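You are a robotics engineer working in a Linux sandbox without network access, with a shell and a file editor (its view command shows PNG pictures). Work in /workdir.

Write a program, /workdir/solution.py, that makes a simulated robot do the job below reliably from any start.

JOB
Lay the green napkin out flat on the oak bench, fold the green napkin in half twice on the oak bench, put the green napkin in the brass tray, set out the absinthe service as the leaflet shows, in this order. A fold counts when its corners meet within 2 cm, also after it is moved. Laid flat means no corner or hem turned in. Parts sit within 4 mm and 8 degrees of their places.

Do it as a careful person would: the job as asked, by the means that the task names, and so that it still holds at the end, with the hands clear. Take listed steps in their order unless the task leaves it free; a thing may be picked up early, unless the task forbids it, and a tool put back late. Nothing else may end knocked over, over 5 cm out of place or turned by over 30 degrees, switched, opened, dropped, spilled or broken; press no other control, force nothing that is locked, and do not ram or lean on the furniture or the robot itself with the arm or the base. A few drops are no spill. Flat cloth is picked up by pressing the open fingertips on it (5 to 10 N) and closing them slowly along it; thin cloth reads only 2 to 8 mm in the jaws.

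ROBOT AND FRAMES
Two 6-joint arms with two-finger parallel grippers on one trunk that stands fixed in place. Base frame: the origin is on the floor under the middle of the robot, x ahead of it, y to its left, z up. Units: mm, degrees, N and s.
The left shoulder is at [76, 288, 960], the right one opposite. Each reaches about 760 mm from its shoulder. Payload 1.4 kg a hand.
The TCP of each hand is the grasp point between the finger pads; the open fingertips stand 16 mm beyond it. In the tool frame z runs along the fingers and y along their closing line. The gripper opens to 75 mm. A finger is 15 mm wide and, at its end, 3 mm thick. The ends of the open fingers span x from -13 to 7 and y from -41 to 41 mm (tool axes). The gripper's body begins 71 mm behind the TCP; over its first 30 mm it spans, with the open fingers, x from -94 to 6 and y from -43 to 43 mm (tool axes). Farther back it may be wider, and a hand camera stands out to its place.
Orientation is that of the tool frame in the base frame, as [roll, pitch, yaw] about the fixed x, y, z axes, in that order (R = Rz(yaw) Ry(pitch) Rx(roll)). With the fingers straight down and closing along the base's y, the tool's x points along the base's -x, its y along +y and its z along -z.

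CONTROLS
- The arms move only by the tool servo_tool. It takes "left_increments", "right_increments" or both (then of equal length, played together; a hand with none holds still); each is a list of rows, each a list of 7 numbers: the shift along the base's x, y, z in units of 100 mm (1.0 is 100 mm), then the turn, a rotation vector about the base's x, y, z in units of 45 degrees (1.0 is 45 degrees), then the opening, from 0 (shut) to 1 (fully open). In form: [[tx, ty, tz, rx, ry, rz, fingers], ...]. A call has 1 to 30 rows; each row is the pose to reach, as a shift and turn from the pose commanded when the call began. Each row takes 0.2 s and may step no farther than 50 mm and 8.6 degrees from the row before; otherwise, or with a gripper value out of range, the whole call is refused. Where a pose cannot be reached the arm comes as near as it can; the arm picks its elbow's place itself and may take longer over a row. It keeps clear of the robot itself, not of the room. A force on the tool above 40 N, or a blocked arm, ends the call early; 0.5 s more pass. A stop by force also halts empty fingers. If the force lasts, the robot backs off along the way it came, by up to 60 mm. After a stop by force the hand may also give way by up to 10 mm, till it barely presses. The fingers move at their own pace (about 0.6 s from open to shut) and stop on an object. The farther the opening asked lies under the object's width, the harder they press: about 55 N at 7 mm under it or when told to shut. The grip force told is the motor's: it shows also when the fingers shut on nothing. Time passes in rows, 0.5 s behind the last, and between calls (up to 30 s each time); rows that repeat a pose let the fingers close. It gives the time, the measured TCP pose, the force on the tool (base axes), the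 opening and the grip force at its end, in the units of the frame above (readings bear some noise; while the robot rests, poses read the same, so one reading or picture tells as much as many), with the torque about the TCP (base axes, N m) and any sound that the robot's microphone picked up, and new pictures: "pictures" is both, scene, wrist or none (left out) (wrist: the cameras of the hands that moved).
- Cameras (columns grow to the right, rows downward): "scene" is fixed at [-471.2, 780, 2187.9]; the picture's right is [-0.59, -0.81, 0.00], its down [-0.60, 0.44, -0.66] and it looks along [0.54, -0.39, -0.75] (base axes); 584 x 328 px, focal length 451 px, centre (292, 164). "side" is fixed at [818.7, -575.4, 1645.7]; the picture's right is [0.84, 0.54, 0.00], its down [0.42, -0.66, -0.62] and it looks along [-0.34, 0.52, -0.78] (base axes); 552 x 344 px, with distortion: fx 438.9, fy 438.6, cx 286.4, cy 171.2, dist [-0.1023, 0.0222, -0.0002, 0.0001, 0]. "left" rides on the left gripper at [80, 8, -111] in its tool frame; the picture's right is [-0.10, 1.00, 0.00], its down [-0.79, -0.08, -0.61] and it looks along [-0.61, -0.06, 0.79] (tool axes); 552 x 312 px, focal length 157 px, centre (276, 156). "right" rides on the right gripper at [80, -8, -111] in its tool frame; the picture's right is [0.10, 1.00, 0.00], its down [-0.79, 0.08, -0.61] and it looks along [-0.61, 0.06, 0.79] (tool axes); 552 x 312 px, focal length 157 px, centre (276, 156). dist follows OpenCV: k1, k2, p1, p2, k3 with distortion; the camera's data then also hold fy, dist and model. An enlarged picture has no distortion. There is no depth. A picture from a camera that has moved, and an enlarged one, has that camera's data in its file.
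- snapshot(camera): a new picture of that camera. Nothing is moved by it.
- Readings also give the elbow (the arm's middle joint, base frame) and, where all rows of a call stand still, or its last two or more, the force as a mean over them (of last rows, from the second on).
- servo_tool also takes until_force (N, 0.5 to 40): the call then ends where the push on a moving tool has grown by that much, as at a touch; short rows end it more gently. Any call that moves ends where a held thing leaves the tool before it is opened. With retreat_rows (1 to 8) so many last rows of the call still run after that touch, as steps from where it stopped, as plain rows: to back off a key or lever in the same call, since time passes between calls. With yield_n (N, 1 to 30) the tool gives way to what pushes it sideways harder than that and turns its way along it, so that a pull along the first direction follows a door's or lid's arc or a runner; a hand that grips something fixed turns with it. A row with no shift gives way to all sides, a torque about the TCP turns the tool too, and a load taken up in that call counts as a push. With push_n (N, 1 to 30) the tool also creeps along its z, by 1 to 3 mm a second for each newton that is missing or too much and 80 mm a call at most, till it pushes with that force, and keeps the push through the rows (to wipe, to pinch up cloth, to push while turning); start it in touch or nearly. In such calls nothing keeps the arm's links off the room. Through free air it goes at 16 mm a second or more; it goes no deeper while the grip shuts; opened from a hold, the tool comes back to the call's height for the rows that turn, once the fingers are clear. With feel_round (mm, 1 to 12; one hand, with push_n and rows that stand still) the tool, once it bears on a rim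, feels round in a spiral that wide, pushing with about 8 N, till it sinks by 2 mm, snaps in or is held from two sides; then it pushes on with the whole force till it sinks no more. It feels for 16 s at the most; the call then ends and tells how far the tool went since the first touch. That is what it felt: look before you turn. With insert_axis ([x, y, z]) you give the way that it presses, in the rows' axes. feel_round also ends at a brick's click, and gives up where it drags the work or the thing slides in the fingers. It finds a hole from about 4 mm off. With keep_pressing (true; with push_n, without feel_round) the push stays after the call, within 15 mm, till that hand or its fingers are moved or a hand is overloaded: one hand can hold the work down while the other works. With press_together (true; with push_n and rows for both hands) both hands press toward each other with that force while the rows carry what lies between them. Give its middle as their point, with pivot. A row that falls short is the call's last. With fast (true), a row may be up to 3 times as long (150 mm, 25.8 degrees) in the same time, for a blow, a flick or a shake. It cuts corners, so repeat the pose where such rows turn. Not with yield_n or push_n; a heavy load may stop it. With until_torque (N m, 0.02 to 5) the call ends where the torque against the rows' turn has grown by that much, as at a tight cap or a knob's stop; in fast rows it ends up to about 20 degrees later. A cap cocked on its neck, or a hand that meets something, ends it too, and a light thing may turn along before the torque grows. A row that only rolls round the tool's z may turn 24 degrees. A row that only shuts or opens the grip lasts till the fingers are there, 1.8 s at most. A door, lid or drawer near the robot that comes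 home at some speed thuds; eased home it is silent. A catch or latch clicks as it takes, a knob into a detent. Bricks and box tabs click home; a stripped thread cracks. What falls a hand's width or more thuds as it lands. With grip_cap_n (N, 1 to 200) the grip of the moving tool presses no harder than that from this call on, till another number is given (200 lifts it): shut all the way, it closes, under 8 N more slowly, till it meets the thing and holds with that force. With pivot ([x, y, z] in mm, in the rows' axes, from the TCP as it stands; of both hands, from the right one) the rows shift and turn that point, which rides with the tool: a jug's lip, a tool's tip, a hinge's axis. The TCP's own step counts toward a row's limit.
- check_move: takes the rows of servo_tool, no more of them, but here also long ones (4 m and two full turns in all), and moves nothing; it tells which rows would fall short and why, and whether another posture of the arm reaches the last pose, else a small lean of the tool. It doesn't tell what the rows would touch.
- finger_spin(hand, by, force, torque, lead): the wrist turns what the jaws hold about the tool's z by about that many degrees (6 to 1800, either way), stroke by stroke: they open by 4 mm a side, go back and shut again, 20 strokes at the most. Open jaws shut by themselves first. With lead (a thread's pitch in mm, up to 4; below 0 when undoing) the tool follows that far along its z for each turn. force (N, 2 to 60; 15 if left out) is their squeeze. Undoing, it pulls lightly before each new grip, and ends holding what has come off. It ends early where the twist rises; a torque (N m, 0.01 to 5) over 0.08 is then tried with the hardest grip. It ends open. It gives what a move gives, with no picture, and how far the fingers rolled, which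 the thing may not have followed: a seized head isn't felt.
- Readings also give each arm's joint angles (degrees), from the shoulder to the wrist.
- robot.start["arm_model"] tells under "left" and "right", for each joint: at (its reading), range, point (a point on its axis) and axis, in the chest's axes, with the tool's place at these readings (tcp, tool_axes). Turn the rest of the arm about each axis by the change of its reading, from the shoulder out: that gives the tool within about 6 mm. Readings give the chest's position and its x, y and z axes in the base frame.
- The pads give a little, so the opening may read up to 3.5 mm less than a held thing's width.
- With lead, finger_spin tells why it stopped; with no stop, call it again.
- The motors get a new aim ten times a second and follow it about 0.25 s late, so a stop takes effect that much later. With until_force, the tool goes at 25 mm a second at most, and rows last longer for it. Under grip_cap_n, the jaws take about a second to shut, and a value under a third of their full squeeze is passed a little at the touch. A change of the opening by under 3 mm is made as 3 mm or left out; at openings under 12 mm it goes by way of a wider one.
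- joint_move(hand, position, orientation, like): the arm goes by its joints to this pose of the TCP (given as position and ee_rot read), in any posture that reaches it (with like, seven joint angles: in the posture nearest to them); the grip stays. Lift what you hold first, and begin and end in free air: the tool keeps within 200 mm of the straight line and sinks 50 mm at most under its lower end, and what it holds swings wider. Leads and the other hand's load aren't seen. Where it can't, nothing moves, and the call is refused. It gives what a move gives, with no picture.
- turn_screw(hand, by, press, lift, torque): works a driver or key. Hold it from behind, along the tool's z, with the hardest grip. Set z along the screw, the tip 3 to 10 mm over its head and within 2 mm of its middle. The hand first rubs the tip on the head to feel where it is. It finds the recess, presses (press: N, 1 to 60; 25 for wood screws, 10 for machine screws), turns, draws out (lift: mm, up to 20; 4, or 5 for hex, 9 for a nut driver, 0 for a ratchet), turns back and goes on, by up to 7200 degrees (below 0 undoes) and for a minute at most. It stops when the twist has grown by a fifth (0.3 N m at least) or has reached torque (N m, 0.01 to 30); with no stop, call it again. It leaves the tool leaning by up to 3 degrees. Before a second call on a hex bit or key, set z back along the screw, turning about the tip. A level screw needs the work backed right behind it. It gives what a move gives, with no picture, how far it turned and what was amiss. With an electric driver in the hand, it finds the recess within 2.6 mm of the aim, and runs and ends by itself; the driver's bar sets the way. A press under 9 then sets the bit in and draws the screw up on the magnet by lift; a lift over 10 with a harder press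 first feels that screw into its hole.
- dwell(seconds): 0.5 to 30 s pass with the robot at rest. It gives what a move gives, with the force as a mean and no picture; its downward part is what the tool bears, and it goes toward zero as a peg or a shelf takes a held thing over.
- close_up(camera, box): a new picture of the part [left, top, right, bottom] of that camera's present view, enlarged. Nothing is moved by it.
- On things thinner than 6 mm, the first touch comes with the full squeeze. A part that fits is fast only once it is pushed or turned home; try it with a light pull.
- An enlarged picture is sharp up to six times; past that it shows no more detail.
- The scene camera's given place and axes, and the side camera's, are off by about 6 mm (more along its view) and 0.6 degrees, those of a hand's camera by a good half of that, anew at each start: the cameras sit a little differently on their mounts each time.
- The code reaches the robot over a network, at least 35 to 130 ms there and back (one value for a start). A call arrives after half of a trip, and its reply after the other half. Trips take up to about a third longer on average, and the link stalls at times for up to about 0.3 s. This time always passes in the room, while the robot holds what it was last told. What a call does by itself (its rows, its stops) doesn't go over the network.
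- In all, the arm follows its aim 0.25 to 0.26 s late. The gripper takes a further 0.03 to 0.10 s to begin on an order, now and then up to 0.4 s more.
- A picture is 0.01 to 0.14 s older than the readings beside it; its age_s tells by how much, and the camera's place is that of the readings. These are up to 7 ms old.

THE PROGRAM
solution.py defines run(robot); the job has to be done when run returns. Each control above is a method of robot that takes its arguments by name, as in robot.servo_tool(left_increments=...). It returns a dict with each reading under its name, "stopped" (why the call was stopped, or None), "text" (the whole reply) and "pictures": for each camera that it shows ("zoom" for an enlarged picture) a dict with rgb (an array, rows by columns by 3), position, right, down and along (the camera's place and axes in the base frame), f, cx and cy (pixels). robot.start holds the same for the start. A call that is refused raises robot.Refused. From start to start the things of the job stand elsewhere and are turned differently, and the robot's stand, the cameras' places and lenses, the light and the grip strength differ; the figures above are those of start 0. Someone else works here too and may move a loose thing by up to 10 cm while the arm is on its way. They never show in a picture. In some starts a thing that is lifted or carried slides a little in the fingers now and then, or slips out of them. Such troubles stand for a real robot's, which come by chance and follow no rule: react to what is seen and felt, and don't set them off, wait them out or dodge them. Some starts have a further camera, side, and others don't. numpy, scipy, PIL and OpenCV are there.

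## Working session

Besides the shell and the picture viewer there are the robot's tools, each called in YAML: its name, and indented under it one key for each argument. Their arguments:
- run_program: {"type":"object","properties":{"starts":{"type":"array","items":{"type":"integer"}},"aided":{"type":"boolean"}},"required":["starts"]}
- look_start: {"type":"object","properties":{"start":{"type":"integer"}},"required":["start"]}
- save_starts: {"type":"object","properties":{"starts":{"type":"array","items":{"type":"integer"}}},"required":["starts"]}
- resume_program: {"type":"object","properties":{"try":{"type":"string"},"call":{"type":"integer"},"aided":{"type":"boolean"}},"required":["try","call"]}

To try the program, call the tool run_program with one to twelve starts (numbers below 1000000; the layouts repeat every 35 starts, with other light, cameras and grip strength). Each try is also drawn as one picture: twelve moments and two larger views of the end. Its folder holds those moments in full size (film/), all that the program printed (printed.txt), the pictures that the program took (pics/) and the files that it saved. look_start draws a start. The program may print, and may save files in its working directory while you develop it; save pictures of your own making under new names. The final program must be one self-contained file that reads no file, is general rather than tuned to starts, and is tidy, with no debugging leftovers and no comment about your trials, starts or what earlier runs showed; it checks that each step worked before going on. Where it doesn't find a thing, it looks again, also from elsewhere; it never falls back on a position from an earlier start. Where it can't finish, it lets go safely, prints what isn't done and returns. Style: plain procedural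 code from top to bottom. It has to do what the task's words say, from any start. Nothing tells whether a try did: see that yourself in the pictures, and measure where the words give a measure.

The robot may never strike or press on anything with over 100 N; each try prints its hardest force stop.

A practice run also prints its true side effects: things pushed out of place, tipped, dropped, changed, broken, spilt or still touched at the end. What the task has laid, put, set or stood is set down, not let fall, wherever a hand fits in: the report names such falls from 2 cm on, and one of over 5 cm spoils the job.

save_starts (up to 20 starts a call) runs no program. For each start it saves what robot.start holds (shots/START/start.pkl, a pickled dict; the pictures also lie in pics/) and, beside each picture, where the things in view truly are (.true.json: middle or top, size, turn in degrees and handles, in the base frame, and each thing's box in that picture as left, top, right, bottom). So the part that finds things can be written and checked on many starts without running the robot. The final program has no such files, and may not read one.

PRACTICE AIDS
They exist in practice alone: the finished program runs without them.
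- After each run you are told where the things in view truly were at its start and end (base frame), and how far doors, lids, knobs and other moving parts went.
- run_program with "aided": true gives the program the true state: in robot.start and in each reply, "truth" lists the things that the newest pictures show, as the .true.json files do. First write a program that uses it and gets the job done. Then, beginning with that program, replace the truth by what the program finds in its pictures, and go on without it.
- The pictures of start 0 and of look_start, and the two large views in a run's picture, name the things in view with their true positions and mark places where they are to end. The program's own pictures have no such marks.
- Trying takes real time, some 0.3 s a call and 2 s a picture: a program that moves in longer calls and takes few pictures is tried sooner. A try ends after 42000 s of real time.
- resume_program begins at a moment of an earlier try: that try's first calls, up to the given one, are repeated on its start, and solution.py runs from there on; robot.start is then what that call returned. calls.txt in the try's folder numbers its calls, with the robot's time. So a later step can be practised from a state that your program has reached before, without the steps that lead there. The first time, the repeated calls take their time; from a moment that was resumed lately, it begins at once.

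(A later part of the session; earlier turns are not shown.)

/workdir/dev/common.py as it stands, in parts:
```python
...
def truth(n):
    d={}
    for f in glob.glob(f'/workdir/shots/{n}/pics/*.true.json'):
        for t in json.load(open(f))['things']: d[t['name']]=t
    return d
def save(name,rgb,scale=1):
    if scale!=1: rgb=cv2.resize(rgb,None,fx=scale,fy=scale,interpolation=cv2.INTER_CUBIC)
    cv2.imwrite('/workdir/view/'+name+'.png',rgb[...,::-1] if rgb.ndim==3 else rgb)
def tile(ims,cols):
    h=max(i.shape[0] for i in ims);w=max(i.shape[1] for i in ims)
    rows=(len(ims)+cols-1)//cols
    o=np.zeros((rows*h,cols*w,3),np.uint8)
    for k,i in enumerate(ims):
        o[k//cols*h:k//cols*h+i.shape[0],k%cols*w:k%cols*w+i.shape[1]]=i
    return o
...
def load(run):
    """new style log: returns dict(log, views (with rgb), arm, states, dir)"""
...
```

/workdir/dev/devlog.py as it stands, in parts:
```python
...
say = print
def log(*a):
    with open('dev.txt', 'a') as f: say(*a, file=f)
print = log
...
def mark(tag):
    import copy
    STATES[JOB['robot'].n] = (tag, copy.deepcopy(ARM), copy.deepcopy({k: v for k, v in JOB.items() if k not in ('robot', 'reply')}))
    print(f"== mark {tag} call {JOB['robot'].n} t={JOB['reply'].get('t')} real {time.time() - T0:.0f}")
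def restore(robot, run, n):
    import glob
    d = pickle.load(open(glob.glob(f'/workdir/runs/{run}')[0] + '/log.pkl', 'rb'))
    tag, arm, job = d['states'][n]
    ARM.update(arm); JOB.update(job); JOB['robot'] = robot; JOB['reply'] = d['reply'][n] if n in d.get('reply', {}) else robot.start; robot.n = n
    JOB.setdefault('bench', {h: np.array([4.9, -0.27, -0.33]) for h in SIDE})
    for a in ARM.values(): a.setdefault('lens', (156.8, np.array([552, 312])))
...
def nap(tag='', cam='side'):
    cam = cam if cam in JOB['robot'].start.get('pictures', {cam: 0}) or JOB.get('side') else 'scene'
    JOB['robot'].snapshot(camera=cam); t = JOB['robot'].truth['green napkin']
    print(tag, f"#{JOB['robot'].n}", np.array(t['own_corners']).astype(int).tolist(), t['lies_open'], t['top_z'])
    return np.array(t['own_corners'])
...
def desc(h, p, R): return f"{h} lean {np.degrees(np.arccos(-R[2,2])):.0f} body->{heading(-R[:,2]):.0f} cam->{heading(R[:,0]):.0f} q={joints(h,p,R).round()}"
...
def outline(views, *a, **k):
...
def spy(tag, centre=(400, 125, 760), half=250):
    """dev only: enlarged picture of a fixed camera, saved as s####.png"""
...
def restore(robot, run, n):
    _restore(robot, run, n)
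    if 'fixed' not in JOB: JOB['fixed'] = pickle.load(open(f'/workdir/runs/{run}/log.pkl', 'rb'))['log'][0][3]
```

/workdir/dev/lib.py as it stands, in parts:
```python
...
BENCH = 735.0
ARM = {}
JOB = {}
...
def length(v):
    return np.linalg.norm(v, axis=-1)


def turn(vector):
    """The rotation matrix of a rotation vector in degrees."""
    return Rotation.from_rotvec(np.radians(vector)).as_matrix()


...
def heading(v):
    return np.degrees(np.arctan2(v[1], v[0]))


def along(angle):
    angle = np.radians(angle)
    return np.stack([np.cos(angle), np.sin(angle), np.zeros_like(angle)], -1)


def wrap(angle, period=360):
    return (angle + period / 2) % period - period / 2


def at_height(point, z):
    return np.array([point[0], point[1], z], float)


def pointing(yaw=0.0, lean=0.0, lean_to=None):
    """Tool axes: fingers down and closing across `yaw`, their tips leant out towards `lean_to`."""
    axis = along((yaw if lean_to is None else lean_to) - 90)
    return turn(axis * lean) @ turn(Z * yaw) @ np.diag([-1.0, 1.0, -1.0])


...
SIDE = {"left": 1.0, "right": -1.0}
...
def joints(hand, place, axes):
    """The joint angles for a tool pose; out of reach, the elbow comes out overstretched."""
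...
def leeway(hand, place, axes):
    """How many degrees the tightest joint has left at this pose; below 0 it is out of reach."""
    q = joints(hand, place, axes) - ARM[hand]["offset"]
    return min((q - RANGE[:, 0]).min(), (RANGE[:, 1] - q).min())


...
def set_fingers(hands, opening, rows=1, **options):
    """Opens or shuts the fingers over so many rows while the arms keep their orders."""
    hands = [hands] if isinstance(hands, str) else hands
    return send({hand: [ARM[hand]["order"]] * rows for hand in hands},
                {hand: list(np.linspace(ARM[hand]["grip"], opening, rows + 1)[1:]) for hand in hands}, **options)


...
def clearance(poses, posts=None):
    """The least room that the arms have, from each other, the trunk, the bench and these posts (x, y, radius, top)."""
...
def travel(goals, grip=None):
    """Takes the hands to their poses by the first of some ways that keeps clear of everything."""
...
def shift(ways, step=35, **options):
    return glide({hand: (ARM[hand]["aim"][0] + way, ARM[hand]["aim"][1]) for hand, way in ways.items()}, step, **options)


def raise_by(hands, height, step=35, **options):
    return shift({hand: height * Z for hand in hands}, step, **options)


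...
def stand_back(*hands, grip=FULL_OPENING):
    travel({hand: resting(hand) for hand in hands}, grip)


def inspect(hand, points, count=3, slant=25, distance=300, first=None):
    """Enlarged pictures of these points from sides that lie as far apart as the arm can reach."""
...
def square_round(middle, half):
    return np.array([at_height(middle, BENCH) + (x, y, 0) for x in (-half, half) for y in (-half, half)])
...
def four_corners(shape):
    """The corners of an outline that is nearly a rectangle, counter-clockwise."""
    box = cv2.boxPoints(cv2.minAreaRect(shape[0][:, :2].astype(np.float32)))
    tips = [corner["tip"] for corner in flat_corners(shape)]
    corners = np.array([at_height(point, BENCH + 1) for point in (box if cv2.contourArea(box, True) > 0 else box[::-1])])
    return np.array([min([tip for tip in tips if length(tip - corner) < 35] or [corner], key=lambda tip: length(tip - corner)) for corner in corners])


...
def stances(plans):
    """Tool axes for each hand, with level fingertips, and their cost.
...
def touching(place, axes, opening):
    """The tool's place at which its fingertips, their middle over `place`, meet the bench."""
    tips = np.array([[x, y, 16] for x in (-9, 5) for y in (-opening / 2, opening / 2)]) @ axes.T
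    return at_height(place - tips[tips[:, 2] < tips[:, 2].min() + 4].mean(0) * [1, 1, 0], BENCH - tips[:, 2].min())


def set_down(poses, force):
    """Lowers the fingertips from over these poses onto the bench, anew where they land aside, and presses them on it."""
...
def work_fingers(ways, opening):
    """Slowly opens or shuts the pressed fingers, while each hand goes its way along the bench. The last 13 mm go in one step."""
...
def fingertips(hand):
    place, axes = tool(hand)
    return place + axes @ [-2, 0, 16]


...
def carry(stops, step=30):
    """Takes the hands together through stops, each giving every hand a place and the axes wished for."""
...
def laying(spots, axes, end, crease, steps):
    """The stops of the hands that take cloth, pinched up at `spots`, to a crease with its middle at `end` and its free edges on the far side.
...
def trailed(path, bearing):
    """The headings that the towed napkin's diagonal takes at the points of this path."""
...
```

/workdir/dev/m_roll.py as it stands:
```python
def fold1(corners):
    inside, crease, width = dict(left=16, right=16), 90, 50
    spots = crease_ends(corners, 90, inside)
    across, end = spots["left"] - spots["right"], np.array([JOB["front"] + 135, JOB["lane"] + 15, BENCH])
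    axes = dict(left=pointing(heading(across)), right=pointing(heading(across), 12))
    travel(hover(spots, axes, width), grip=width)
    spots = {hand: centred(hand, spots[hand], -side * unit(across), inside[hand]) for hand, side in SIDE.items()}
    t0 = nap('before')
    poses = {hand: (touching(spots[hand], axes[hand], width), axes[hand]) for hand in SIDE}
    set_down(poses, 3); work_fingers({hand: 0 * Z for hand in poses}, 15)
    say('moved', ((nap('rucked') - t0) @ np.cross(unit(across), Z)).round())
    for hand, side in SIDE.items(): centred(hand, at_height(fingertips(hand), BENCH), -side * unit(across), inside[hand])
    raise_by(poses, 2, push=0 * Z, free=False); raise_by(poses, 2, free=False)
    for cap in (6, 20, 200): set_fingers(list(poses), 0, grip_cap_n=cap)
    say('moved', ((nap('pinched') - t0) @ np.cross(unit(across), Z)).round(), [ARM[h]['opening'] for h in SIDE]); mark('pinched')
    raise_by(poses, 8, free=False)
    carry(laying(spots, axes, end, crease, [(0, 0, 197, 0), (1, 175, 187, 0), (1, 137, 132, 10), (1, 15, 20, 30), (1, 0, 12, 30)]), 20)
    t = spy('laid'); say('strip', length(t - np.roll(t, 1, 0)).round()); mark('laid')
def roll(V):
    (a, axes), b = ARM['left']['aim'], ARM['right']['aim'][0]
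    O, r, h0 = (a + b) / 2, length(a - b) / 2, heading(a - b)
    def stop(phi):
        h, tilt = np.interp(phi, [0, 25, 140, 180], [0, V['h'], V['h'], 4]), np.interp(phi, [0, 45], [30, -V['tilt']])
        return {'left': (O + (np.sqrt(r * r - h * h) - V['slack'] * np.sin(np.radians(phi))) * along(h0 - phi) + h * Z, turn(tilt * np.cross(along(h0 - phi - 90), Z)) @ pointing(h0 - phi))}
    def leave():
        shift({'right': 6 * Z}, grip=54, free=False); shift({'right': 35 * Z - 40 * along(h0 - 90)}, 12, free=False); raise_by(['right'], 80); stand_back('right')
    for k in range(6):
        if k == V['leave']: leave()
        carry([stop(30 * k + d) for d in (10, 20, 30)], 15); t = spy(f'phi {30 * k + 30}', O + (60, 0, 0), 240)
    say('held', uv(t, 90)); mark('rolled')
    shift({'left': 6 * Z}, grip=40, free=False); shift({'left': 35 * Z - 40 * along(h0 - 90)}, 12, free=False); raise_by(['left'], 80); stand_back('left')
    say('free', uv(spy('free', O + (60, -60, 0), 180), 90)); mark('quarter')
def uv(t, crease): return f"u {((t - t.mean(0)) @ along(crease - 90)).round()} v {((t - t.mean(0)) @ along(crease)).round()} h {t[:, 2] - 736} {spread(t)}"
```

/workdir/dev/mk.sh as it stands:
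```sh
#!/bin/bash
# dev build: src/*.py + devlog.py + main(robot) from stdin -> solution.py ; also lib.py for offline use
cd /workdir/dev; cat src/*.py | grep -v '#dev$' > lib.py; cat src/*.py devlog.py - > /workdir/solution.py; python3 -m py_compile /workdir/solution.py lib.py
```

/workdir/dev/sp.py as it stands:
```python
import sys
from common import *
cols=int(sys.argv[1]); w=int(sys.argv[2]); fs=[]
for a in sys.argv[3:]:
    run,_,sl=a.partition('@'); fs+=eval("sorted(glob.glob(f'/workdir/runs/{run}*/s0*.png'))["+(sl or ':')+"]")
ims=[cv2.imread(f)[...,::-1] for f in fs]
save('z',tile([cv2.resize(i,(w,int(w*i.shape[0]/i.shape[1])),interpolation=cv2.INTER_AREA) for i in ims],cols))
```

```bash
cd /workdir/dev; cat ../runs/081_start35/dev.txt; cat plog.py; python3 plog.py 081_start35 right 0 16;  python3 plog.py 081_start35 left 0 16; rm -f ../view/z.png; python3 sp.py 3 368 081
```

```text
   centred left [180.1 178.1] 10.8
   centred right [186.5 189.5] 23.5
before #195 [[223, 280, 736], [227, -87, 737], [599, -78, 736], [581, 291, 737]] 0.96 746.0
rucked #202 [[227, 283, 736], [227, -87, 737], [600, -74, 736], [565, 297, 736]] 0.94 751.0
   centred left [167.5 175. ] 22.0
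   centred right [201.3 175.8] 6.4
pinched #210 [[227, 283, 736], [227, -87, 737], [600, -72, 736], [561, 298, 737]] 0.94 751.0
== mark pinched call 210 t=481.2 real 860
laid #214 [[465, 301, 807], [258, 119, 737], [585, 69, 736], [478, 301, 787]] 0.48 807.0
== mark laid call 214 t=492.0 real 899
phi 30 #216 [[501, 310, 776], [258, 119, 737], [585, 69, 736], [499, 318, 753]] 0.46 801.0
phi 60 #218 [[508, 320, 767], [259, 119, 737], [585, 69, 736], [497, 324, 745]] 0.45 805.0
phi 90 #220 [[538, 287, 736], [259, 119, 737], [585, 67, 736], [498, 295, 736]] 0.44 803.0
phi 120 #226 [[570, 179, 736], [255, 129, 737], [584, 43, 736], [541, 195, 737]] 0.39 800.0
phi 150 #228 [[555, 65, 736], [257, 134, 737], [560, -6, 736], [533, 93, 736]] 0.35 789.0
phi 180 #230 [[499, -33, 737], [252, 149, 737], [492, -82, 736], [490, 3, 736]] 0.34 781.0
== mark rolled call 230 t=525.0 real 1007
free #235 [[499, -33, 737], [252, 149, 737], [492, -82, 736], [490, 3, 736]] 0.34 781.0
== mark quarter call 235 t=536.1 real 1019
import sys,pickle,glob,numpy as np
from lib import *
np.set_printoptions(precision=1,suppress=True,linewidth=190)
run,h,a,b=sys.argv[1],sys.argv[2],int(sys.argv[3]),int(sys.argv[4])
d=pickle.load(open(glob.glob(f'/workdir/runs/{run}*')[0]+'/log.pkl','rb'))
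ARM.update(d['arm'])
for i,(name,kw,r,p) in enumerate(d['log']):
    if a<=i<=b and h+'_position' in r and kw.get(h+'_increments'):
        q=read_joints(h,r)+ARM[h]['offset']; o=r.get('orders',{}).get(h)
        P,R=forward(h,q)
        print(i,len(kw.get(h+'_increments',[])),P,'aim',o[2][0] if o else '','tilt %.2f'%np.degrees(R[2,1]),'y->%.0f'%heading(R[:,1]),'F',r[h+'_force'],'T',r[h+'_ft_torque'],'op',r[h+'_opening'],r[h+'_gripper_force'],r.get('stopped') or '')
1 19 [410.7 -62.3 818.2] aim [411.5 -60.2 821.7] tilt -0.58 y->-178 F [1.5, 1.5, -0.4] T [-0.01, 0.02, 0.02] op 50.2 0.0 
5 8 [411.  -72.1 771.2] aim [413.3 -67.7 766.7] tilt -0.20 y->-178 F [-0.2, 0.0, 4.7] T [-0.37, -0.07, -0.07] op 50.2 0.0 
6 8 [415.2 -76.5 767.2] aim [413.3 -67.7 754.7] tilt -1.52 y->-178 F [-1.5, 0.4, 7.8] T [-0.9, -0.13, -0.08] op 50.2 0.0 
9 6 [420.7 -76.5 765.2] aim [413.3 -67.7 751.7] tilt -2.41 y->-178 F [-1.7, -0.8, 9.6] T [-0.96, -0.16, -0.09] op 50.2 0.1 
10 11 [423.7 -75.  765.1] aim [413.3 -67.7 751.7] tilt -2.85 y->-178 F [-2.5, -0.8, 10.7] T [-1.01, -0.14, -0.03] op 15.1 0.0 
14 6 [419.9 -82.1 762. ] aim [413.3 -67.7 753.7] tilt -2.63 y->-178 F [0.4, 2.2, 12.0] T [-1.31, -0.17, -0.09] op 15.1 0.0 
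15 6 [423.1 -79.  764.2] aim [413.3 -67.7 755.7] tilt -3.04 y->-179 F [-1.2, -0.2, 5.2] T [-0.71, -0.18, -0.04] op 15.1 0.1 
16 4 [423.8 -77.3 765.3] aim [413.3 -67.7 755.7] tilt -3.07 y->-178 F [-2.1, -1.0, 6.4] T [-0.7, -0.14, -0.05] op 0.0 6.8 
1 19 [401.4 274.4 822.5] aim [397.2 274.8 821. ] tilt 0.21 y->-178 F [0.6, 0.2, 1.4] T [-0.01, 0.04, -0.01] op 49.8 0.2 
5 8 [403.1 267.3 769.2] aim [398.4 269.7 766. ] tilt -0.24 y->-178 F [0.7, -0.1, 0.8] T [0.05, 0.02, 0.03] op 49.8 0.0 
6 8 [403.4 272.2 756.6] aim [398.4 269.7 754. ] tilt -0.08 y->-177 F [0.3, -0.2, 1.4] T [-0.02, 0.0, -0.03] op 49.8 0.1 
7 6 [398.4 268.6 768.5] aim [396.7 268.6 766. ] tilt 0.49 y->-178 F [1.5, -0.6, -1.6] T [-0.01, -0.05, -0.01] op 49.8 0.0 
8 8 [401.6 266.4 757.7] aim [396.7 268.6 754. ] tilt -0.07 y->-178 F [0.8, 0.5, 1.0] T [0.05, 0.05, -0.02] op 49.8 0.1 
9 6 [400.  268.8 753. ] aim [396.7 268.6 751. ] tilt 0.23 y->-178 F [-0.4, 1.1, 5.6] T [0.04, -0.09, 0.05] op 49.6 0.1 
10 11 [401.7 267.3 753.9] aim [396.7 268.6 751. ] tilt -0.61 y->-178 F [1.4, 1.3, 2.7] T [0.06, 0.02, -0.05] op 14.1 0.0 
14 6 [402.2 267.6 754.5] aim [396.7 268.6 753. ] tilt -0.70 y->-178 F [1.2, 0.4, -0.9] T [0.01, -0.02, -0.01] op 13.9 0.2 
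15 6 [395.6 267.9 756.4] aim [396.7 268.6 755. ] tilt 0.76 y->-178 F [0.5, 0.1, -1.6] T [0.0, -0.03, 0.06] op 13.9 0.0 
16 4 [393.9 267.9 756.5] aim [396.7 268.6 755. ] tilt 1.17 y->-178 F [1.9, -0.6, -0.8] T [0.03, -0.05, 0.01] op 2.1 7.6 
```

View /workdir/view/z.png

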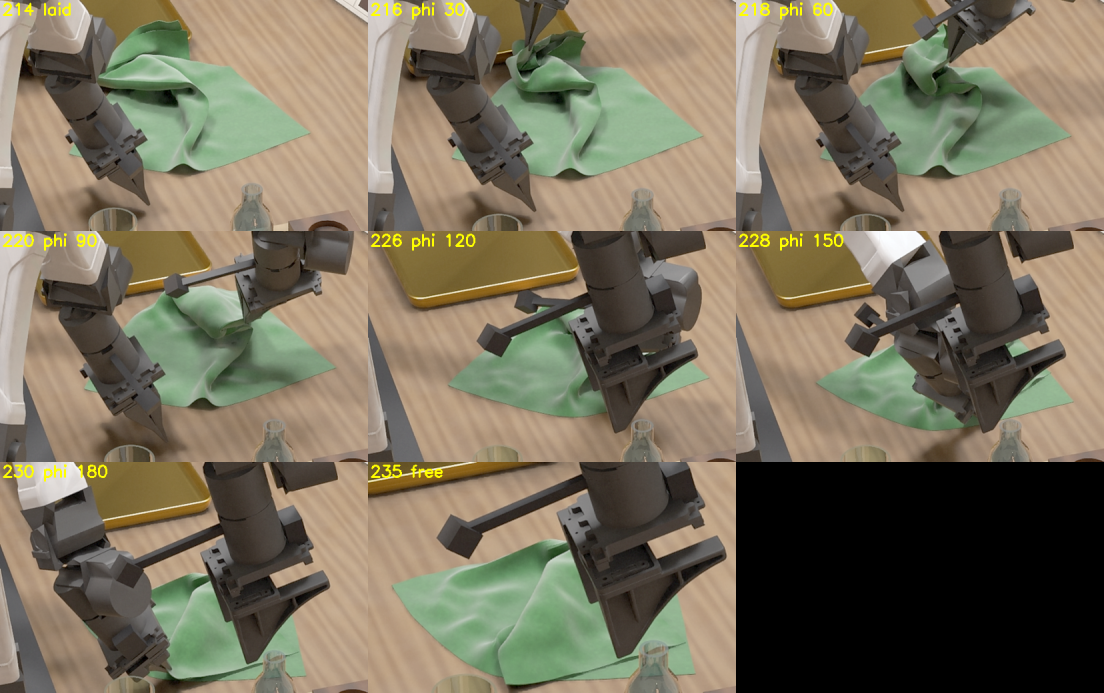

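```bash
cd /workdir/dev; python3 - <<'E'
s=open('m_roll.py').read()
s=s.replace("axes = dict(left=pointing(heading(across)), right=pointing(heading(across), 12))","axes = dict(left=pointing(heading(across)), right=pointing(heading(across) - 180, -12)); say('room', clearance({h: (touching(spots[h], axes[h], 50), axes[h]) for h in SIDE}), [leeway(h, at_height(spots[h], 751), axes[h]) for h in SIDE])")
open('m_roll.py','w').write(s)
E
cat > t23.py <<'E'
from lib import *
import pickle
d=pickle.load(open('/workdir/runs/075_start35/log.pkl','rb')); tag,arm,job=d['states'][191]; ARM.update(arm); JOB.update(job)
for p in ((413,-68,751),(322,-30,765)):
  for yaw in (90,-90):
    for lean in (-36,-24,-12,0,12,24,36):
        R=pointing(yaw,lean); p=np.array(p,float); print(p,yaw,lean,round(clearance({'right':(p,R)})),round(leeway('right',p,R)),joints('right',p,R).round())
E
python3 t23.py
```

```text
[413. -68. 751.] 90 -36 7 -16 [ 46.  94.  11. 103. 114. -38.]
[413. -68. 751.] 90 -24 11 13 [ 44.  73.  49.  75. 107. -43.]
[413. -68. 751.] 90 -12 11 29 [ 41.  61.  68.  59.  99. -48.]
[413. -68. 751.] 90 0 -16 42 [ 38.  53.  81.  46.  90. -52.]
[413. -68. 751.] 90 12 -30 53 [ 34.  47.  92.  34.  80. -55.]
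[413. -68. 751.] 90 24 -30 62 [ 30.  42. 101.  24.  69. -58.]
[413. -68. 751.] 90 36 -30 53 [ 26.  41. 108.  14.  58. -59.]
[413. -68. 751.] -90 -36 -59 8 [ 16.  47. 113.   9.  56. 109.]
[413. -68. 751.] -90 -24 -39 6 [ 19.  43. 110.  18.  67. 111.]
[413. -68. 751.] -90 -12 -19 2 [ 24.  43. 106.  27.  79. 114.]
[413. -68. 751.] -90 0 -3 -1 [ 28.  44.  99.  37.  90. 118.]
[413. -68. 751.] -90 12 15 -6 [ 32.  48.  89.  49. 100. 123.]
[413. -68. 751.] -90 24 21 -12 [ 36.  55.  78.  63. 109. 129.]
[413. -68. 751.] -90 36 21 -19 [ 40.  64.  62.  79. 117. 136.]
[322. -30. 765.] 90 -36 21 -3 [ 57.  79.  43.  90. 109. -28.]
[322. -30. 765.] 90 -24 25 17 [ 55.  64.  65.  71. 103. -32.]
[322. -30. 765.] 90 -12 29 32 [ 53.  53.  81.  55.  97. -36.]
[322. -30. 765.] 90 0 32 47 [ 50.  44.  95.  41.  90. -40.]
[322. -30. 765.] 90 12 27 60 [ 47.  37. 107.  28.  82. -43.]
[322. -30. 765.] 90 24 14 57 [ 43.  32. 117.  14.  73. -45.]
[322. -30. 765.] 90 36 12 47 [ 38.  29. 127.   0.  63. -46.]
[322. -30. 765.] -90 -36 -4 -6 [ 28.  35. 135.  -9.  59. 123.]
[322. -30. 765.] -90 -24 2 -8 [ 32.  31. 130.   5.  70. 124.]
[322. -30. 765.] -90 -12 11 -10 [ 36.  31. 123.  19.  80. 127.]
[322. -30. 765.] -90 0 27 -14 [ 41.  33. 115.  32.  90. 131.]
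[322. -30. 765.] -90 12 34 -19 [ 45.  38. 104.  46.  98. 136.]
[322. -30. 765.] -90 24 35 -25 [ 49.  46.  91.  61. 106. 141.]
[322. -30. 765.] -90 36 35 -31 [ 52.  56.  77.  78. 111. 147.]
```

```bash
cd /workdir/dev; sed -i 's/right=pointing(heading(across) - 180, -12))/right=pointing(heading(across), -18))/' m_roll.py
(cat m_roll.py; cat <<'E'
def main(robot):
    restore(robot, '075_start35', 191)
    fold1(four_corners(JOB['shape'])); roll(dict(h=40, tilt=35, slack=0, leave=3))
E
) | ./mk.sh
```

```text
(no output)
```

resume_program:
  try: "075_start35"
  call: 191
  aided: true

```text
start 35: the program ran to its end; ended at 537 s after 44 calls; force stops 0; side effects: none; picture: runs/082_start35/film.png
truly, at the start (base frame, mm): green napkin middle [499.0, 104.0, 758.0], its own corners [[436.0, 115.0, 736.0], [488.0, -4.0, 736.0], [492.0, 109.0, 806.0], [510.0, 226.0, 736.0]], 18% lying open; oak bench top [587.0, 220.0, 735.0], turned -90.0 degrees; linen tray top [439.0, 413.0, 739.0], turned -93.0 degrees; walnut serving plank middle [515.0, -259.0, 766.0], turned -91.0 degrees; reservoir glass middle [247.0, -173.0, 789.0], turned 176.0 degrees; small carafe middle [411.0, -188.0, 800.0], turned -63.0 degrees; absinthe miniature middle [394.0, -285.0, 784.0], turned -148.0 degrees; dripper bowl middle [282.0, -248.0, 756.0], turned -173.0 degrees; absinthe sugar cube middle [304.0, -149.0, 752.0], turned -151.0 degrees; carafe stopper middle [294.0, -391.0, 759.0], turned 71.0 degrees; stirrer middle [369.0, -371.0, 803.0], turned -91.0 degrees; absinthe board middle [401.0, -258.0, 753.0], turned -91.0 degrees
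truly, at the end (base frame, mm): green napkin middle [405.0, 32.0, 738.0], its own corners [[495.0, -51.0, 737.0], [458.0, -41.0, 736.0], [483.0, -63.0, 736.0], [495.0, -50.0, 736.0]], 26% lying open; oak bench top [587.0, 220.0, 735.0], turned -90.0 degrees; linen tray top [368.0, 444.0, 739.0], turned -88.0 degrees; walnut serving plank middle [515.0, -259.0, 766.0], turned -91.0 degrees; reservoir glass middle [247.0, -173.0, 789.0], turned 176.0 degrees; small carafe middle [411.0, -188.0, 800.0], turned -63.0 degrees; absinthe miniature middle [394.0, -285.0, 784.0], turned -148.0 degrees; dripper bowl middle [282.0, -248.0, 756.0], turned -173.0 degrees; absinthe sugar cube middle [304.0, -149.0, 752.0], turned -151.0 degrees; carafe stopper middle [294.0, -391.0, 759.0], turned 71.0 degrees; stirrer middle [369.0, -371.0, 803.0], turned -91.0 degrees; absinthe board middle [401.0, -258.0, 753.0], turned -91.0 degrees; brass tray middle [368.0, 444.0, 746.0], turned -88.0 degrees
room 15.310983603500631 [np.float64(23.163072098611067), np.float64(20.18745895118211)]
moved [ -0.  18. -18. -15.]
moved [  9.  17. -18. -11.] [1.9, 2.1]
strip [  3. 357.  35. 373.]
held u [ 12. -25.   0.  12.] v [  1.  11. -12.   1.] h [1. 0. 0. 0.] spread 38 horiz 38
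free u [ 12. -25.   0.  12.] v [  0.  10. -12.   1.] h [1. 0. 0. 0.] spread 38 horiz 38
```

```bash
cd /workdir/dev; cat ../runs/082_start35/dev.txt; rm -f ../view/z.png; python3 sp.py 3 368 082
```

```text
   centred left [179.9 178.9] 10.9
   centred right [190.8 187. ] 25.2
before #195 [[223, 280, 736], [227, -87, 737], [599, -78, 736], [581, 291, 737]] 0.96 746.0
rucked #202 [[223, 279, 736], [245, -93, 737], [581, -83, 736], [566, 291, 736]] 0.91 751.0
   centred left [166.5 181. ] 18.3
   centred right [169.7 168.4] 12.1
pinched #210 [[232, 283, 736], [244, -92, 737], [581, -83, 736], [570, 288, 737]] 0.91 753.0
== mark pinched call 210 t=482.0 real 79
laid #214 [[486, 315, 736], [461, -41, 736], [491, -59, 736], [489, 314, 737]] 0.48 755.0
== mark laid call 214 t=493.2 real 121
phi 30 #216 [[492, 313, 736], [460, -41, 736], [488, -59, 736], [495, 312, 737]] 0.43 800.0
phi 60 #218 [[492, 313, 736], [460, -41, 736], [488, -59, 736], [494, 312, 737]] 0.39 806.0
phi 90 #220 [[514, 291, 757], [460, -41, 736], [488, -59, 736], [511, 288, 753]] 0.35 803.0
!! call 223 None ['right hand out of reach, approached as far as the arm can: row 4 (row 4: the arm would meet the other arm; short by 4.0 mm and 0.0 degrees)']
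   travel 1 -1 -6
phi 120 #226 [[568, 173, 736], [460, -41, 736], [488, -59, 736], [567, 175, 736]] 0.34 798.0
phi 150 #228 [[561, 58, 736], [460, -41, 736], [487, -60, 736], [561, 59, 736]] 0.31 788.0
phi 180 #230 [[495, -51, 737], [458, -41, 736], [483, -64, 736], [495, -51, 736]] 0.26 763.0
== mark rolled call 230 t=525.9 real 239
free #235 [[495, -51, 737], [458, -41, 736], [483, -63, 736], [495, -50, 736]] 0.26 752.0
== mark quarter call 235 t=537.0 real 249
```

View /workdir/view/z.png

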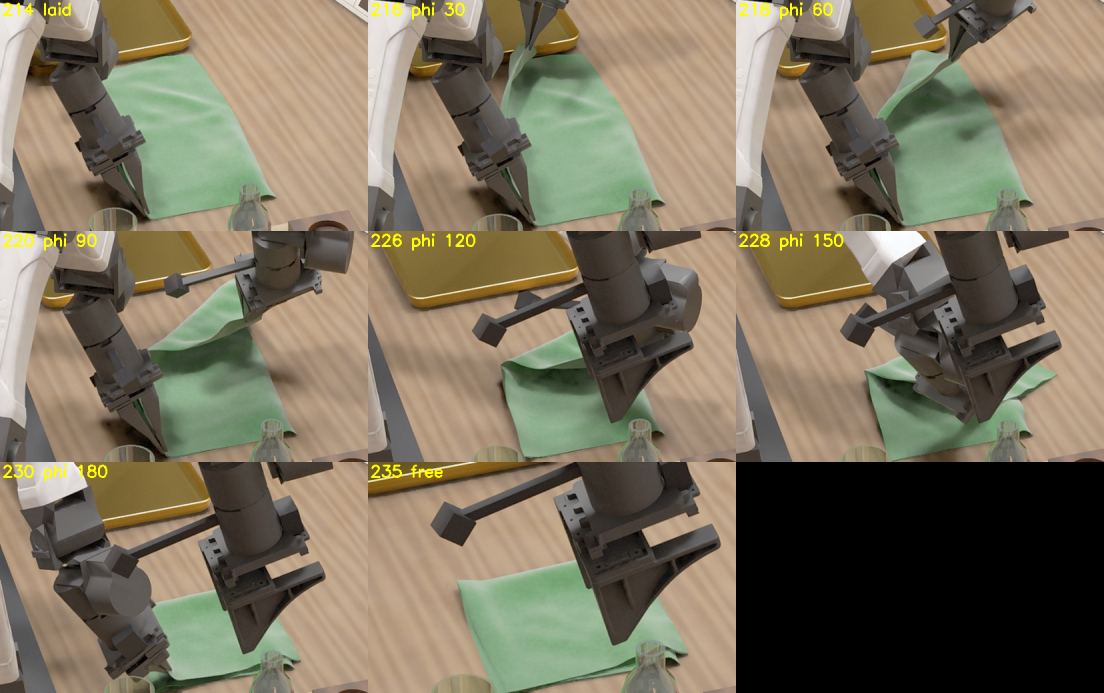

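```bash
cd /workdir
cd dev; python3 - <<'E'
from common import *
a=cv2.imread('../runs/075_start35/o0191.png')[...,::-1]; b=cv2.imread('../runs/082_start35/s0214.png')[...,::-1]; print(b.shape)
c=cv2.imread('../runs/082_start35/s0235.png')[...,::-1]
save('z',tile([a,cv2.resize(b[230:340,320:450],None,fx=3,fy=3,interpolation=cv2.INTER_CUBIC),cv2.resize(c[230:340,370:500],None,fx=3,fy=3,interpolation=cv2.INTER_CUBIC)],3))
E
```

```text
(347, 552, 3)
```

View /workdir/view/z.png

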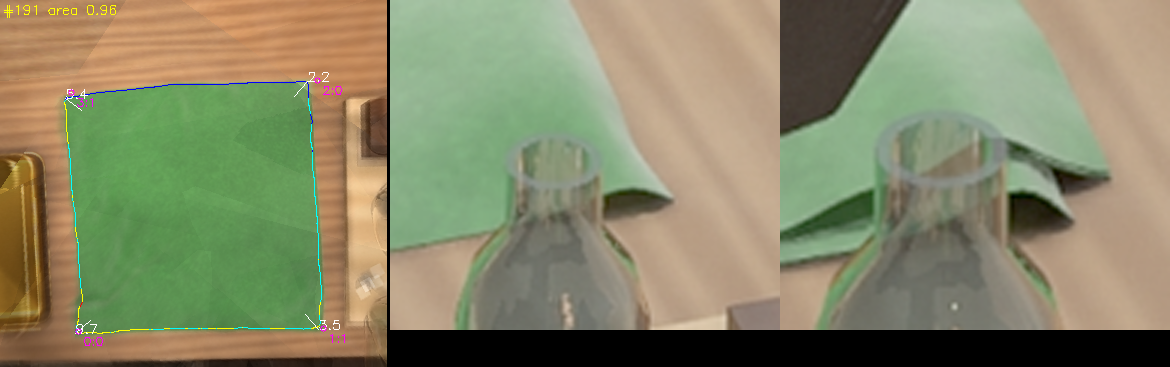

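```bash
cd /workdir/dev; python3 - <<'E'
s=open('m_roll.py').read()
s=s.replace("""    raise_by(poses, 8, free=False)
    carry(laying(spots, axes, end, crease, [(0, 0, 197, 0), (1, 175, 187, 0), (1, 137, 132, 10), (1, 15, 20, 30), (1, 0, 12, 30)]), 20)
""","""def lay1():
    spots = {h: at_height(fingertips(h), BENCH) for h in SIDE}; axes = {h: ARM[h]['aim'][1] for h in SIDE}; end, crease = np.array([JOB["front"] + 135, JOB["lane"] + 15, BENCH]), 90
    raise_by(SIDE, 8, free=False)
    stops = laying(spots, axes, end, crease, [(0, 0, 197, 0), (1, 265, 185, 0), (1, 250, 168, 0), (1, 150, 128, 10), (1, 15, 20, 30), (1, 0, 12, 30)])
    carry(stops[:2], 25); spy('hang', (520, 125, 800)); carry(stops[2:4], 20); spy('touch', (520, 125, 800)); carry(stops[4:], 20)
""")
s=s.replace("carry([stop(30 * k + d) for d in (10, 20, 30)], 15); t = spy(f'phi {30 * k + 30}', O + (60, 0, 0), 240)","carry([stop(30 * k + d) for d in (10, 20, 30 + V['over'] * (k == 5))], 15)\n    t = nap('rolled')")
s=s.replace("raise_by(['right'], 80); stand_back('right')","raise_by(['right'], 80); travel({'right': (np.array([250., -450, 1010]), pointing(-30))})")
s+='''
def take_closed(V):
    shape = outline(inspect('left', square_round(np.array([JOB['front'] + 225, JOB['lane'] - 75, BENCH]), 130))); cs = four_corners(shape); log('quarter', cs.round())
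    tip = cs[np.argmax(cs @ along(135))]; inward = heading(cs.mean(0) - tip); width = 44
    spot = tip + (V['pin'] - width / 2) * along(inward)
    axes, cost = stances({'left': (spot, [inward], 0, JOB['tray'][0], 0)}); axes = turn(V['tip'] * along(inward - 90)) @ axes['left']; log(desc('left', at_height(spot, 751), axes), axes[:, 1])
    pose = touching(spot, axes, 0) + 2 * Z, axes
    travel({'left': (pose[0] + 80 * Z, axes)}, grip=width); set_down({'left': pose}, 4); spy('down', tip, 90)
    work_fingers({'left': (width - 15) / 2 * along(inward)}, 15); spy('swept', tip, 90)
    raise_by(['left'], 2, push=0 * Z, free=False)
    for cap in (6, 20, 200): set_fingers('left', 0, grip_cap_n=cap)
    raise_by(['left'], 10, free=False)
    say('took', uv(spy('took', tip, 90), 90), ARM['left']['opening']); mark('took'); JOB['bearing'] = inward + 180
def tow2(V):
    (middle, yaw), bearing = JOB['tray'], JOB['bearing']
    place, axes = ARM["left"]["aim"]
    arrival = 108 + wrap(yaw + 45 - 108, 90)
    start, end = at_height(place, 0), at_height(middle, 0) + 105 * along(arrival)
    shares = np.linspace(0, 1, 25)[:, None]
    paths = [(1 - shares) ** 2 * start + 2 * shares * (1 - shares) * (end - 0.5 * length(end - start) * along(arrival + lead)) + shares ** 2 * end for lead in range(-60, 61, 2)]
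    path = min(paths, key=lambda path: abs(trailed(path, bearing)[-1] - arrival))
    heights = np.interp(np.arange(1, 25), [0, 3, 20, 24], [16, 45, 45, 24])
    log('   tow', arrival, trailed(path, bearing)[::4].round(), path[::4, :2].round().tolist())
    stops = [{"left": (at_height(point, BENCH + 16 + height), turn((b - bearing) * Z) @ axes)} for point, height, b in zip(path[1:], heights, trailed(path, bearing))][2::3]
    for k in (0, 4): carry(stops[k:k + 4], 14); t = spy('tow', (380, 330, 750), 220)
    say('towed', uv(t, 90)); mark('towed')
    set_fingers("left", 40); shift({"left": 25 * Z + 15 * along(arrival)}, 12, free=False); raise_by(["left"], 130)
    say('tray', uv(spy('tray', middle, 160), 90)); mark('in tray')
'''
open('m_roll.py','w').write(s)
E
(cat m_roll.py; cat <<'E'
def main(robot):
    restore(robot, '082_start35', 210)
    lay1(); roll(dict(h=40, tilt=35, slack=0, leave=2, over=3)); V = dict(pin=32, tip=4); take_closed(V); tow2(V)
E
) | ./mk.sh
```

```text
(no output)
```

resume_program:
  try: "082_start35"
  call: 210
  aided: true

```text
start 35: the program ran to its end; ended at 605 s after 52 calls; force stops 0; side effects: none; picture: runs/083_start35/film.png
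truly, at the start (base frame, mm): green napkin middle [499.0, 104.0, 758.0], its own corners [[436.0, 115.0, 736.0], [488.0, -4.0, 736.0], [492.0, 109.0, 806.0], [510.0, 226.0, 736.0]], 18% lying open; oak bench top [587.0, 220.0, 735.0], turned -90.0 degrees; linen tray top [439.0, 413.0, 739.0], turned -93.0 degrees; walnut serving plank middle [515.0, -259.0, 766.0], turned -91.0 degrees; reservoir glass middle [247.0, -173.0, 789.0], turned 176.0 degrees; small carafe middle [411.0, -188.0, 800.0], turned -63.0 degrees; absinthe miniature middle [394.0, -285.0, 784.0], turned -148.0 degrees; dripper bowl middle [282.0, -248.0, 756.0], turned -173.0 degrees; absinthe sugar cube middle [304.0, -149.0, 752.0], turned -151.0 degrees; carafe stopper middle [294.0, -391.0, 759.0], turned 71.0 degrees; stirrer middle [369.0, -371.0, 803.0], turned -91.0 degrees; absinthe board middle [401.0, -258.0, 753.0], turned -91.0 degrees
truly, at the end (base frame, mm): green napkin middle [361.0, 443.0, 741.0], its own corners [[441.0, 345.0, 742.0], [437.0, 345.0, 740.0], [438.0, 345.0, 741.0], [440.0, 344.0, 742.0]], 26% lying open; oak bench top [587.0, 220.0, 735.0], turned -90.0 degrees; linen tray top [368.0, 444.0, 739.0], turned -88.0 degrees; walnut serving plank middle [515.0, -259.0, 766.0], turned -91.0 degrees; reservoir glass middle [247.0, -173.0, 789.0], turned 176.0 degrees; small carafe middle [411.0, -188.0, 800.0], turned -63.0 degrees; absinthe miniature middle [394.0, -285.0, 784.0], turned -148.0 degrees; dripper bowl middle [282.0, -248.0, 756.0], turned -173.0 degrees; absinthe sugar cube middle [304.0, -149.0, 752.0], turned -151.0 degrees; carafe stopper middle [294.0, -391.0, 759.0], turned 71.0 degrees; stirrer middle [369.0, -371.0, 803.0], turned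 -91.0 degrees; brass tray middle [368.0, 444.0, 746.0], turned -88.0 degrees; absinthe board middle [401.0, -258.0, 753.0], turned -91.0 degrees; teal t-shirt middle [583.0, 744.0, 783.0], its own corners (two of the hem, then the upper outer ends) [[591.0, 650.0, 743.0], [563.0, 754.0, 741.0], [712.0, 664.0, 751.0], [523.0, 675.0, 740.0]], the middle of its top edge [615.0, 855.0, 743.0], 12% lying open; wash basket middle [605.0, 752.0, 785.0], turned 0.0 degrees
strip [  2. 374.   6. 373.]
held u [ 2. -4.  0.  2.] v [-1.  2. -0. -0.] h [3. 0. 1. 2.] spread 7 horiz 7
free u [ 2. -4.  0.  2.] v [-0.  1. -0. -0.] h [3. 0. 1. 2.] spread 7 horiz 6
took u [ 2. -4.  0.  1.] v [ 0.  1.  0. -1.] h [3. 0. 1. 2.] spread 7 horiz 6 2.1
towed u [ 2. -2. -1.  1.] v [ 0.  0.  0. -1.] h [6. 4. 5. 6.] spread 4 horiz 4
tray u [ 2. -2. -1.  1.] v [ 0.  0.  0. -1.] h [6. 4. 5. 6.] spread 4 horiz 4
```

```bash
cd /workdir/dev; cat ../runs/083_start35/dev.txt; rm -f ../view/z.png; python3 sp.py 3 368 083
```

```text
hang #213 [[579, 315, 746], [560, -48, 752], [605, -58, 749], [598, 312, 749]] 0.1 932.0
touch #215 [[562, 320, 736], [563, -50, 736], [578, -52, 736], [567, 316, 736]] 0.31 874.0
laid #217 [[496, 315, 736], [489, -59, 736], [495, -60, 736], [496, 313, 737]] 0.48 759.0
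== mark laid call 217 t=497.1 real 125
rolled #228 [[494, -62, 739], [488, -59, 736], [492, -61, 737], [494, -61, 738]] 0.26 765.0
== mark rolled call 228 t=530.5 real 222
free #233 [[494, -61, 739], [488, -59, 736], [492, -61, 737], [494, -61, 738]] 0.26 749.0
== mark quarter call 233 t=541.5 real 232
quarter [[307. 131. 736.]
 [303. -59. 736.]
 [492. -54. 736.]
 [501. 133. 736.]]
left lean 4 body->135 cam->-135 q=[ 26.  29. 127.  20.  89.  71.] [-0.71  0.7  -0.07]
down #245 [[494, -61, 739], [488, -59, 736], [492, -61, 737], [494, -61, 738]] 0.26 749.0
swept #247 [[490, -56, 739], [484, -55, 736], [488, -56, 737], [489, -57, 738]] 0.26 748.0
took #253 [[486, -49, 739], [480, -48, 736], [484, -49, 737], [485, -50, 738]] 0.25 761.0
== mark took call 253 t=585.5 real 306
   tow 138.0 [116.  84.  82.  87.  98. 117.] [[322.0, 113.0], [365.0, 255.0], [389.0, 368.0], [392.0, 451.0], [376.0, 505.0], [339.0, 530.0], [283.0, 525.0]]
tow #256 [[402, 222, 739], [399, 227, 736], [401, 224, 737], [401, 223, 738]] 0.24 793.0
tow #258 [[441, 345, 742], [437, 345, 740], [438, 345, 741], [440, 344, 742]] 0.25 772.0
== mark towed call 258 t=598.8 real 380
tray #262 [[441, 345, 742], [437, 345, 740], [438, 345, 741], [440, 344, 742]] 0.26 757.0
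== mark in tray call 262 t=605.2 real 391
```

View /workdir/view/z.png

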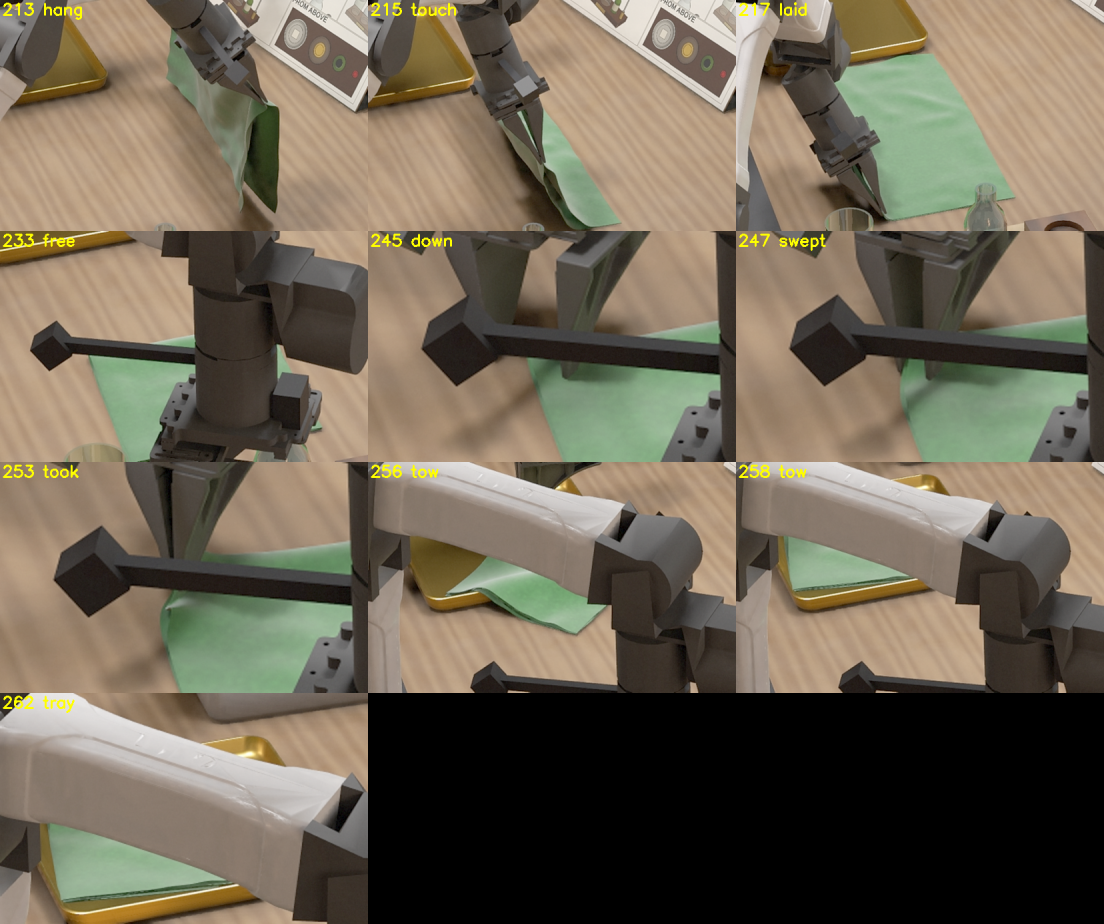

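```bash
cd /workdir
cd dev; python3 - <<'E'
from common import *
for n in range(35):
    T=truth(n); s=f"{n:2d} bench {T['oak bench']['top'][:2]}"
    for k in ('absinthe leaflet','small wooden bin','absinthe board','walnut serving plank','brass tray'):
        t=T.get(k); s+=f" | {k[-5:]} {np.array(t['centre'][:2]).astype(int)} {t['yaw']:.0f}" if t else ' | -'
    print(s, np.array(T['green napkin']['centre'][:2]).astype(int))
T=truth(0); print({k:(v.get('size'),v.get('foot_top_z')) for k,v in T.items()})
E
```

```text
 0 bench [587.0, 220.0] | - | - | board [ 401 -258] -91 | plank [ 515 -259] -91 |  tray [439 413] -93 [499 104]
 1 bench [587.0, 220.0] | - | - | board [ 392 -256] -87 | plank [ 507 -250] -87 |  tray [410 353] -89 [500 104]
 2 bench [587.0, 220.0] | - | - | board [ 401 -249] -92 | plank [ 516 -253] -92 |  tray [426 388] -102 [499 104]
 3 bench [587.0, 220.0] | - | - | board [ 384 -263] -91 | plank [ 528 -303] 89 |  tray [433 417] -75 [499 104]
 4 bench [587.0, 170.0] | - | - | board [ 412 -311] -90 | plank [ 527 -312] -90 |  tray [387 324] -74 [499  54]
 5 bench [587.0, 220.0] | - | - | board [ 387 -264] -88 | plank [ 501 -261] -88 |  tray [402 467] -93 [499 104]
 6 bench [587.0, 220.0] | - | - | board [ 384 -267] -88 | plank [ 499 -262] -88 |  tray [401 405] -61 [499 104]
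 7 bench [587.0, 220.0] | - | - | board [ 387 -257] -88 | plank [ 491 -194] -89 |  tray [413 407] -90 [499 104]
 8 bench [587.0, 220.0] | - | - | board [ 397 -259] -89 | plank [ 501 -266] 89 |  tray [410 372] -85 [499 104]
 9 bench [587.0, 270.0] | - | - | board [ 388 -211] -88 | plank [ 503 -206] -88 |  tray [419 517] -100 [499 154]
10 bench [587.0, 220.0] | - | - | board [ 385 -267] -91 | plank [ 500 -268] -91 |  tray [417 377] -98 [499 104]
11 bench [587.0, 220.0] | - | - | board [ 381 -263] -87 | plank [ 495 -257] -87 |  tray [402 328] -107 [501 104]
12 bench [587.0, 220.0] | - | - | board [ 384 -260] -92 | plank [ 502 -284] -98 |  tray [393 393] -65 [499 104]
13 bench [537.0, 120.0] | - | - | board [ 363 -358] -91 | plank [ 478 -359] -91 |  tray [336 347] -114 [449   4]
14 bench [587.0, 220.0] | - | - | board [ 396 -265] -90 | plank [ 522 -163] 82 |  tray [413 422] -105 [499 104]
15 bench [537.0, 120.0] | - | n bin [ 668 -365] -58 | board [ 345 -365] -90 | plank [ 484 -396] 90 |  tray [352 366] -99 [449   4]
16 bench [587.0, 220.0] | - | - | board [ 384 -258] -88 | plank [ 499 -253] -88 |  tray [421 402] -92 [499 104]
17 bench [587.0, 220.0] | - | - | board [ 395 -265] -90 | plank [ 510 -265] -90 |  tray [390 345] -58 [499 104]
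18 bench [587.0, 220.0] | - | - | board [ 392 -255] -87 | plank [ 507 -249] -87 |  tray [430 361] -82 [501 104]
19 bench [537.0, 220.0] | - | - | board [ 339 -253] -86 | plank [ 464 -155] 90 |  tray [374 341] -107 [451 104]
20 bench [537.0, 220.0] | - | - | board [ 341 -253] -96 | plank [ 456 -265] -96 |  tray [335 440] -118 [449 104]
21 bench [587.0, 220.0] | - | - | board [ 395 -265] -90 | plank [ 521 -291] 98 |  tray [423 373] -86 [499 104]
22 bench [587.0, 220.0] | - | - | board [ 402 -253] -93 | plank [ 517 -259] -93 |  tray [410 434] -68 [499 104]
23 bench [587.0, 220.0] | - | - | board [ 398 -255] -88 | plank [ 513 -252] -88 |  tray [417 312] -123 [502 103]
24 bench [587.0, 220.0] | - | - | board [ 394 -254] -92 | plank [ 513 -288] 81 |  tray [430 465] -79 [499 104]
25 bench [637.0, 170.0] | - | - | board [ 451 -313] -90 | plank [ 566 -314] -90 |  tray [455 392] -119 [549  54]
26 bench [587.0, 220.0] | - | - | board [ 384 -265] -89 | plank [ 507 -191] -99 |  tray [387 412] -118 [499 104]
27 bench [587.0, 220.0] | - | - | board [ 400 -256] -89 | plank [ 515 -254] -89 | - [499 104]
28 bench [537.0, 220.0] | - | - | board [ 360 -258] -89 | plank [ 475 -256] -89 |  tray [364 475] -86 [449 104]
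29 bench [637.0, 170.0] | - | - | board [ 445 -315] -90 | plank [ 560 -315] -90 |  tray [466 349] -93 [549  54]
30 bench [537.0, 170.0] | - | - | board [ 356 -314] -91 | plank [ 471 -315] -91 |  tray [368 274] -71 [451  54]
31 bench [587.0, 220.0] | - | - | board [ 395 -265] -90 | plank [ 510 -265] -90 |  tray [422 333] -106 [502 104]
32 bench [587.0, 220.0] | - | - | board [ 382 -252] -91 | plank [ 525 -159] -89 |  tray [431 451] -68 [499 104]
33 bench [587.0, 220.0] | - | - | board [ 397 -260] -85 | plank [ 512 -249] -85 |  tray [391 362] -78 [499 104]
34 bench [587.0, 220.0] | - | n bin [ 667 -294] -94 | board [ 395 -265] -90 | plank [ 510 -265] -90 |  tray [424 410] -111 [499 104]
{'green napkin': (None, None), 'oak bench': ([1290.0, 800.0], None), 'linen tray': ([236.0, 236.0], None), 'walnut serving plank': ([230.0, 80.0, 45.0], [744.0, 789.0]), 'reservoir glass': ([57.0, 57.0, 90.0], [744.0, 834.0]), 'small carafe': ([52.0, 52.0, 112.0], [744.0, 856.0]), 'absinthe miniature': ([30.0, 30.0, 80.0], [744.0, 824.0]), 'dripper bowl': ([58.0, 55.0, 24.0], [744.0, 768.0]), 'absinthe sugar cube': ([16.0, 16.0, 16.0], [744.0, 760.0]), 'carafe stopper': ([28.0, 28.0, 31.0], [744.0, 775.0]), 'stirrer': ([13.0, 12.0, 119.0], [744.0, 863.0]), 'absinthe board': ([270.0, 330.0, 36.0], [735.0, 771.0]), 'brass tray': ([250.0, 250.0, 22.0], [735.0, 757.0])}
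```

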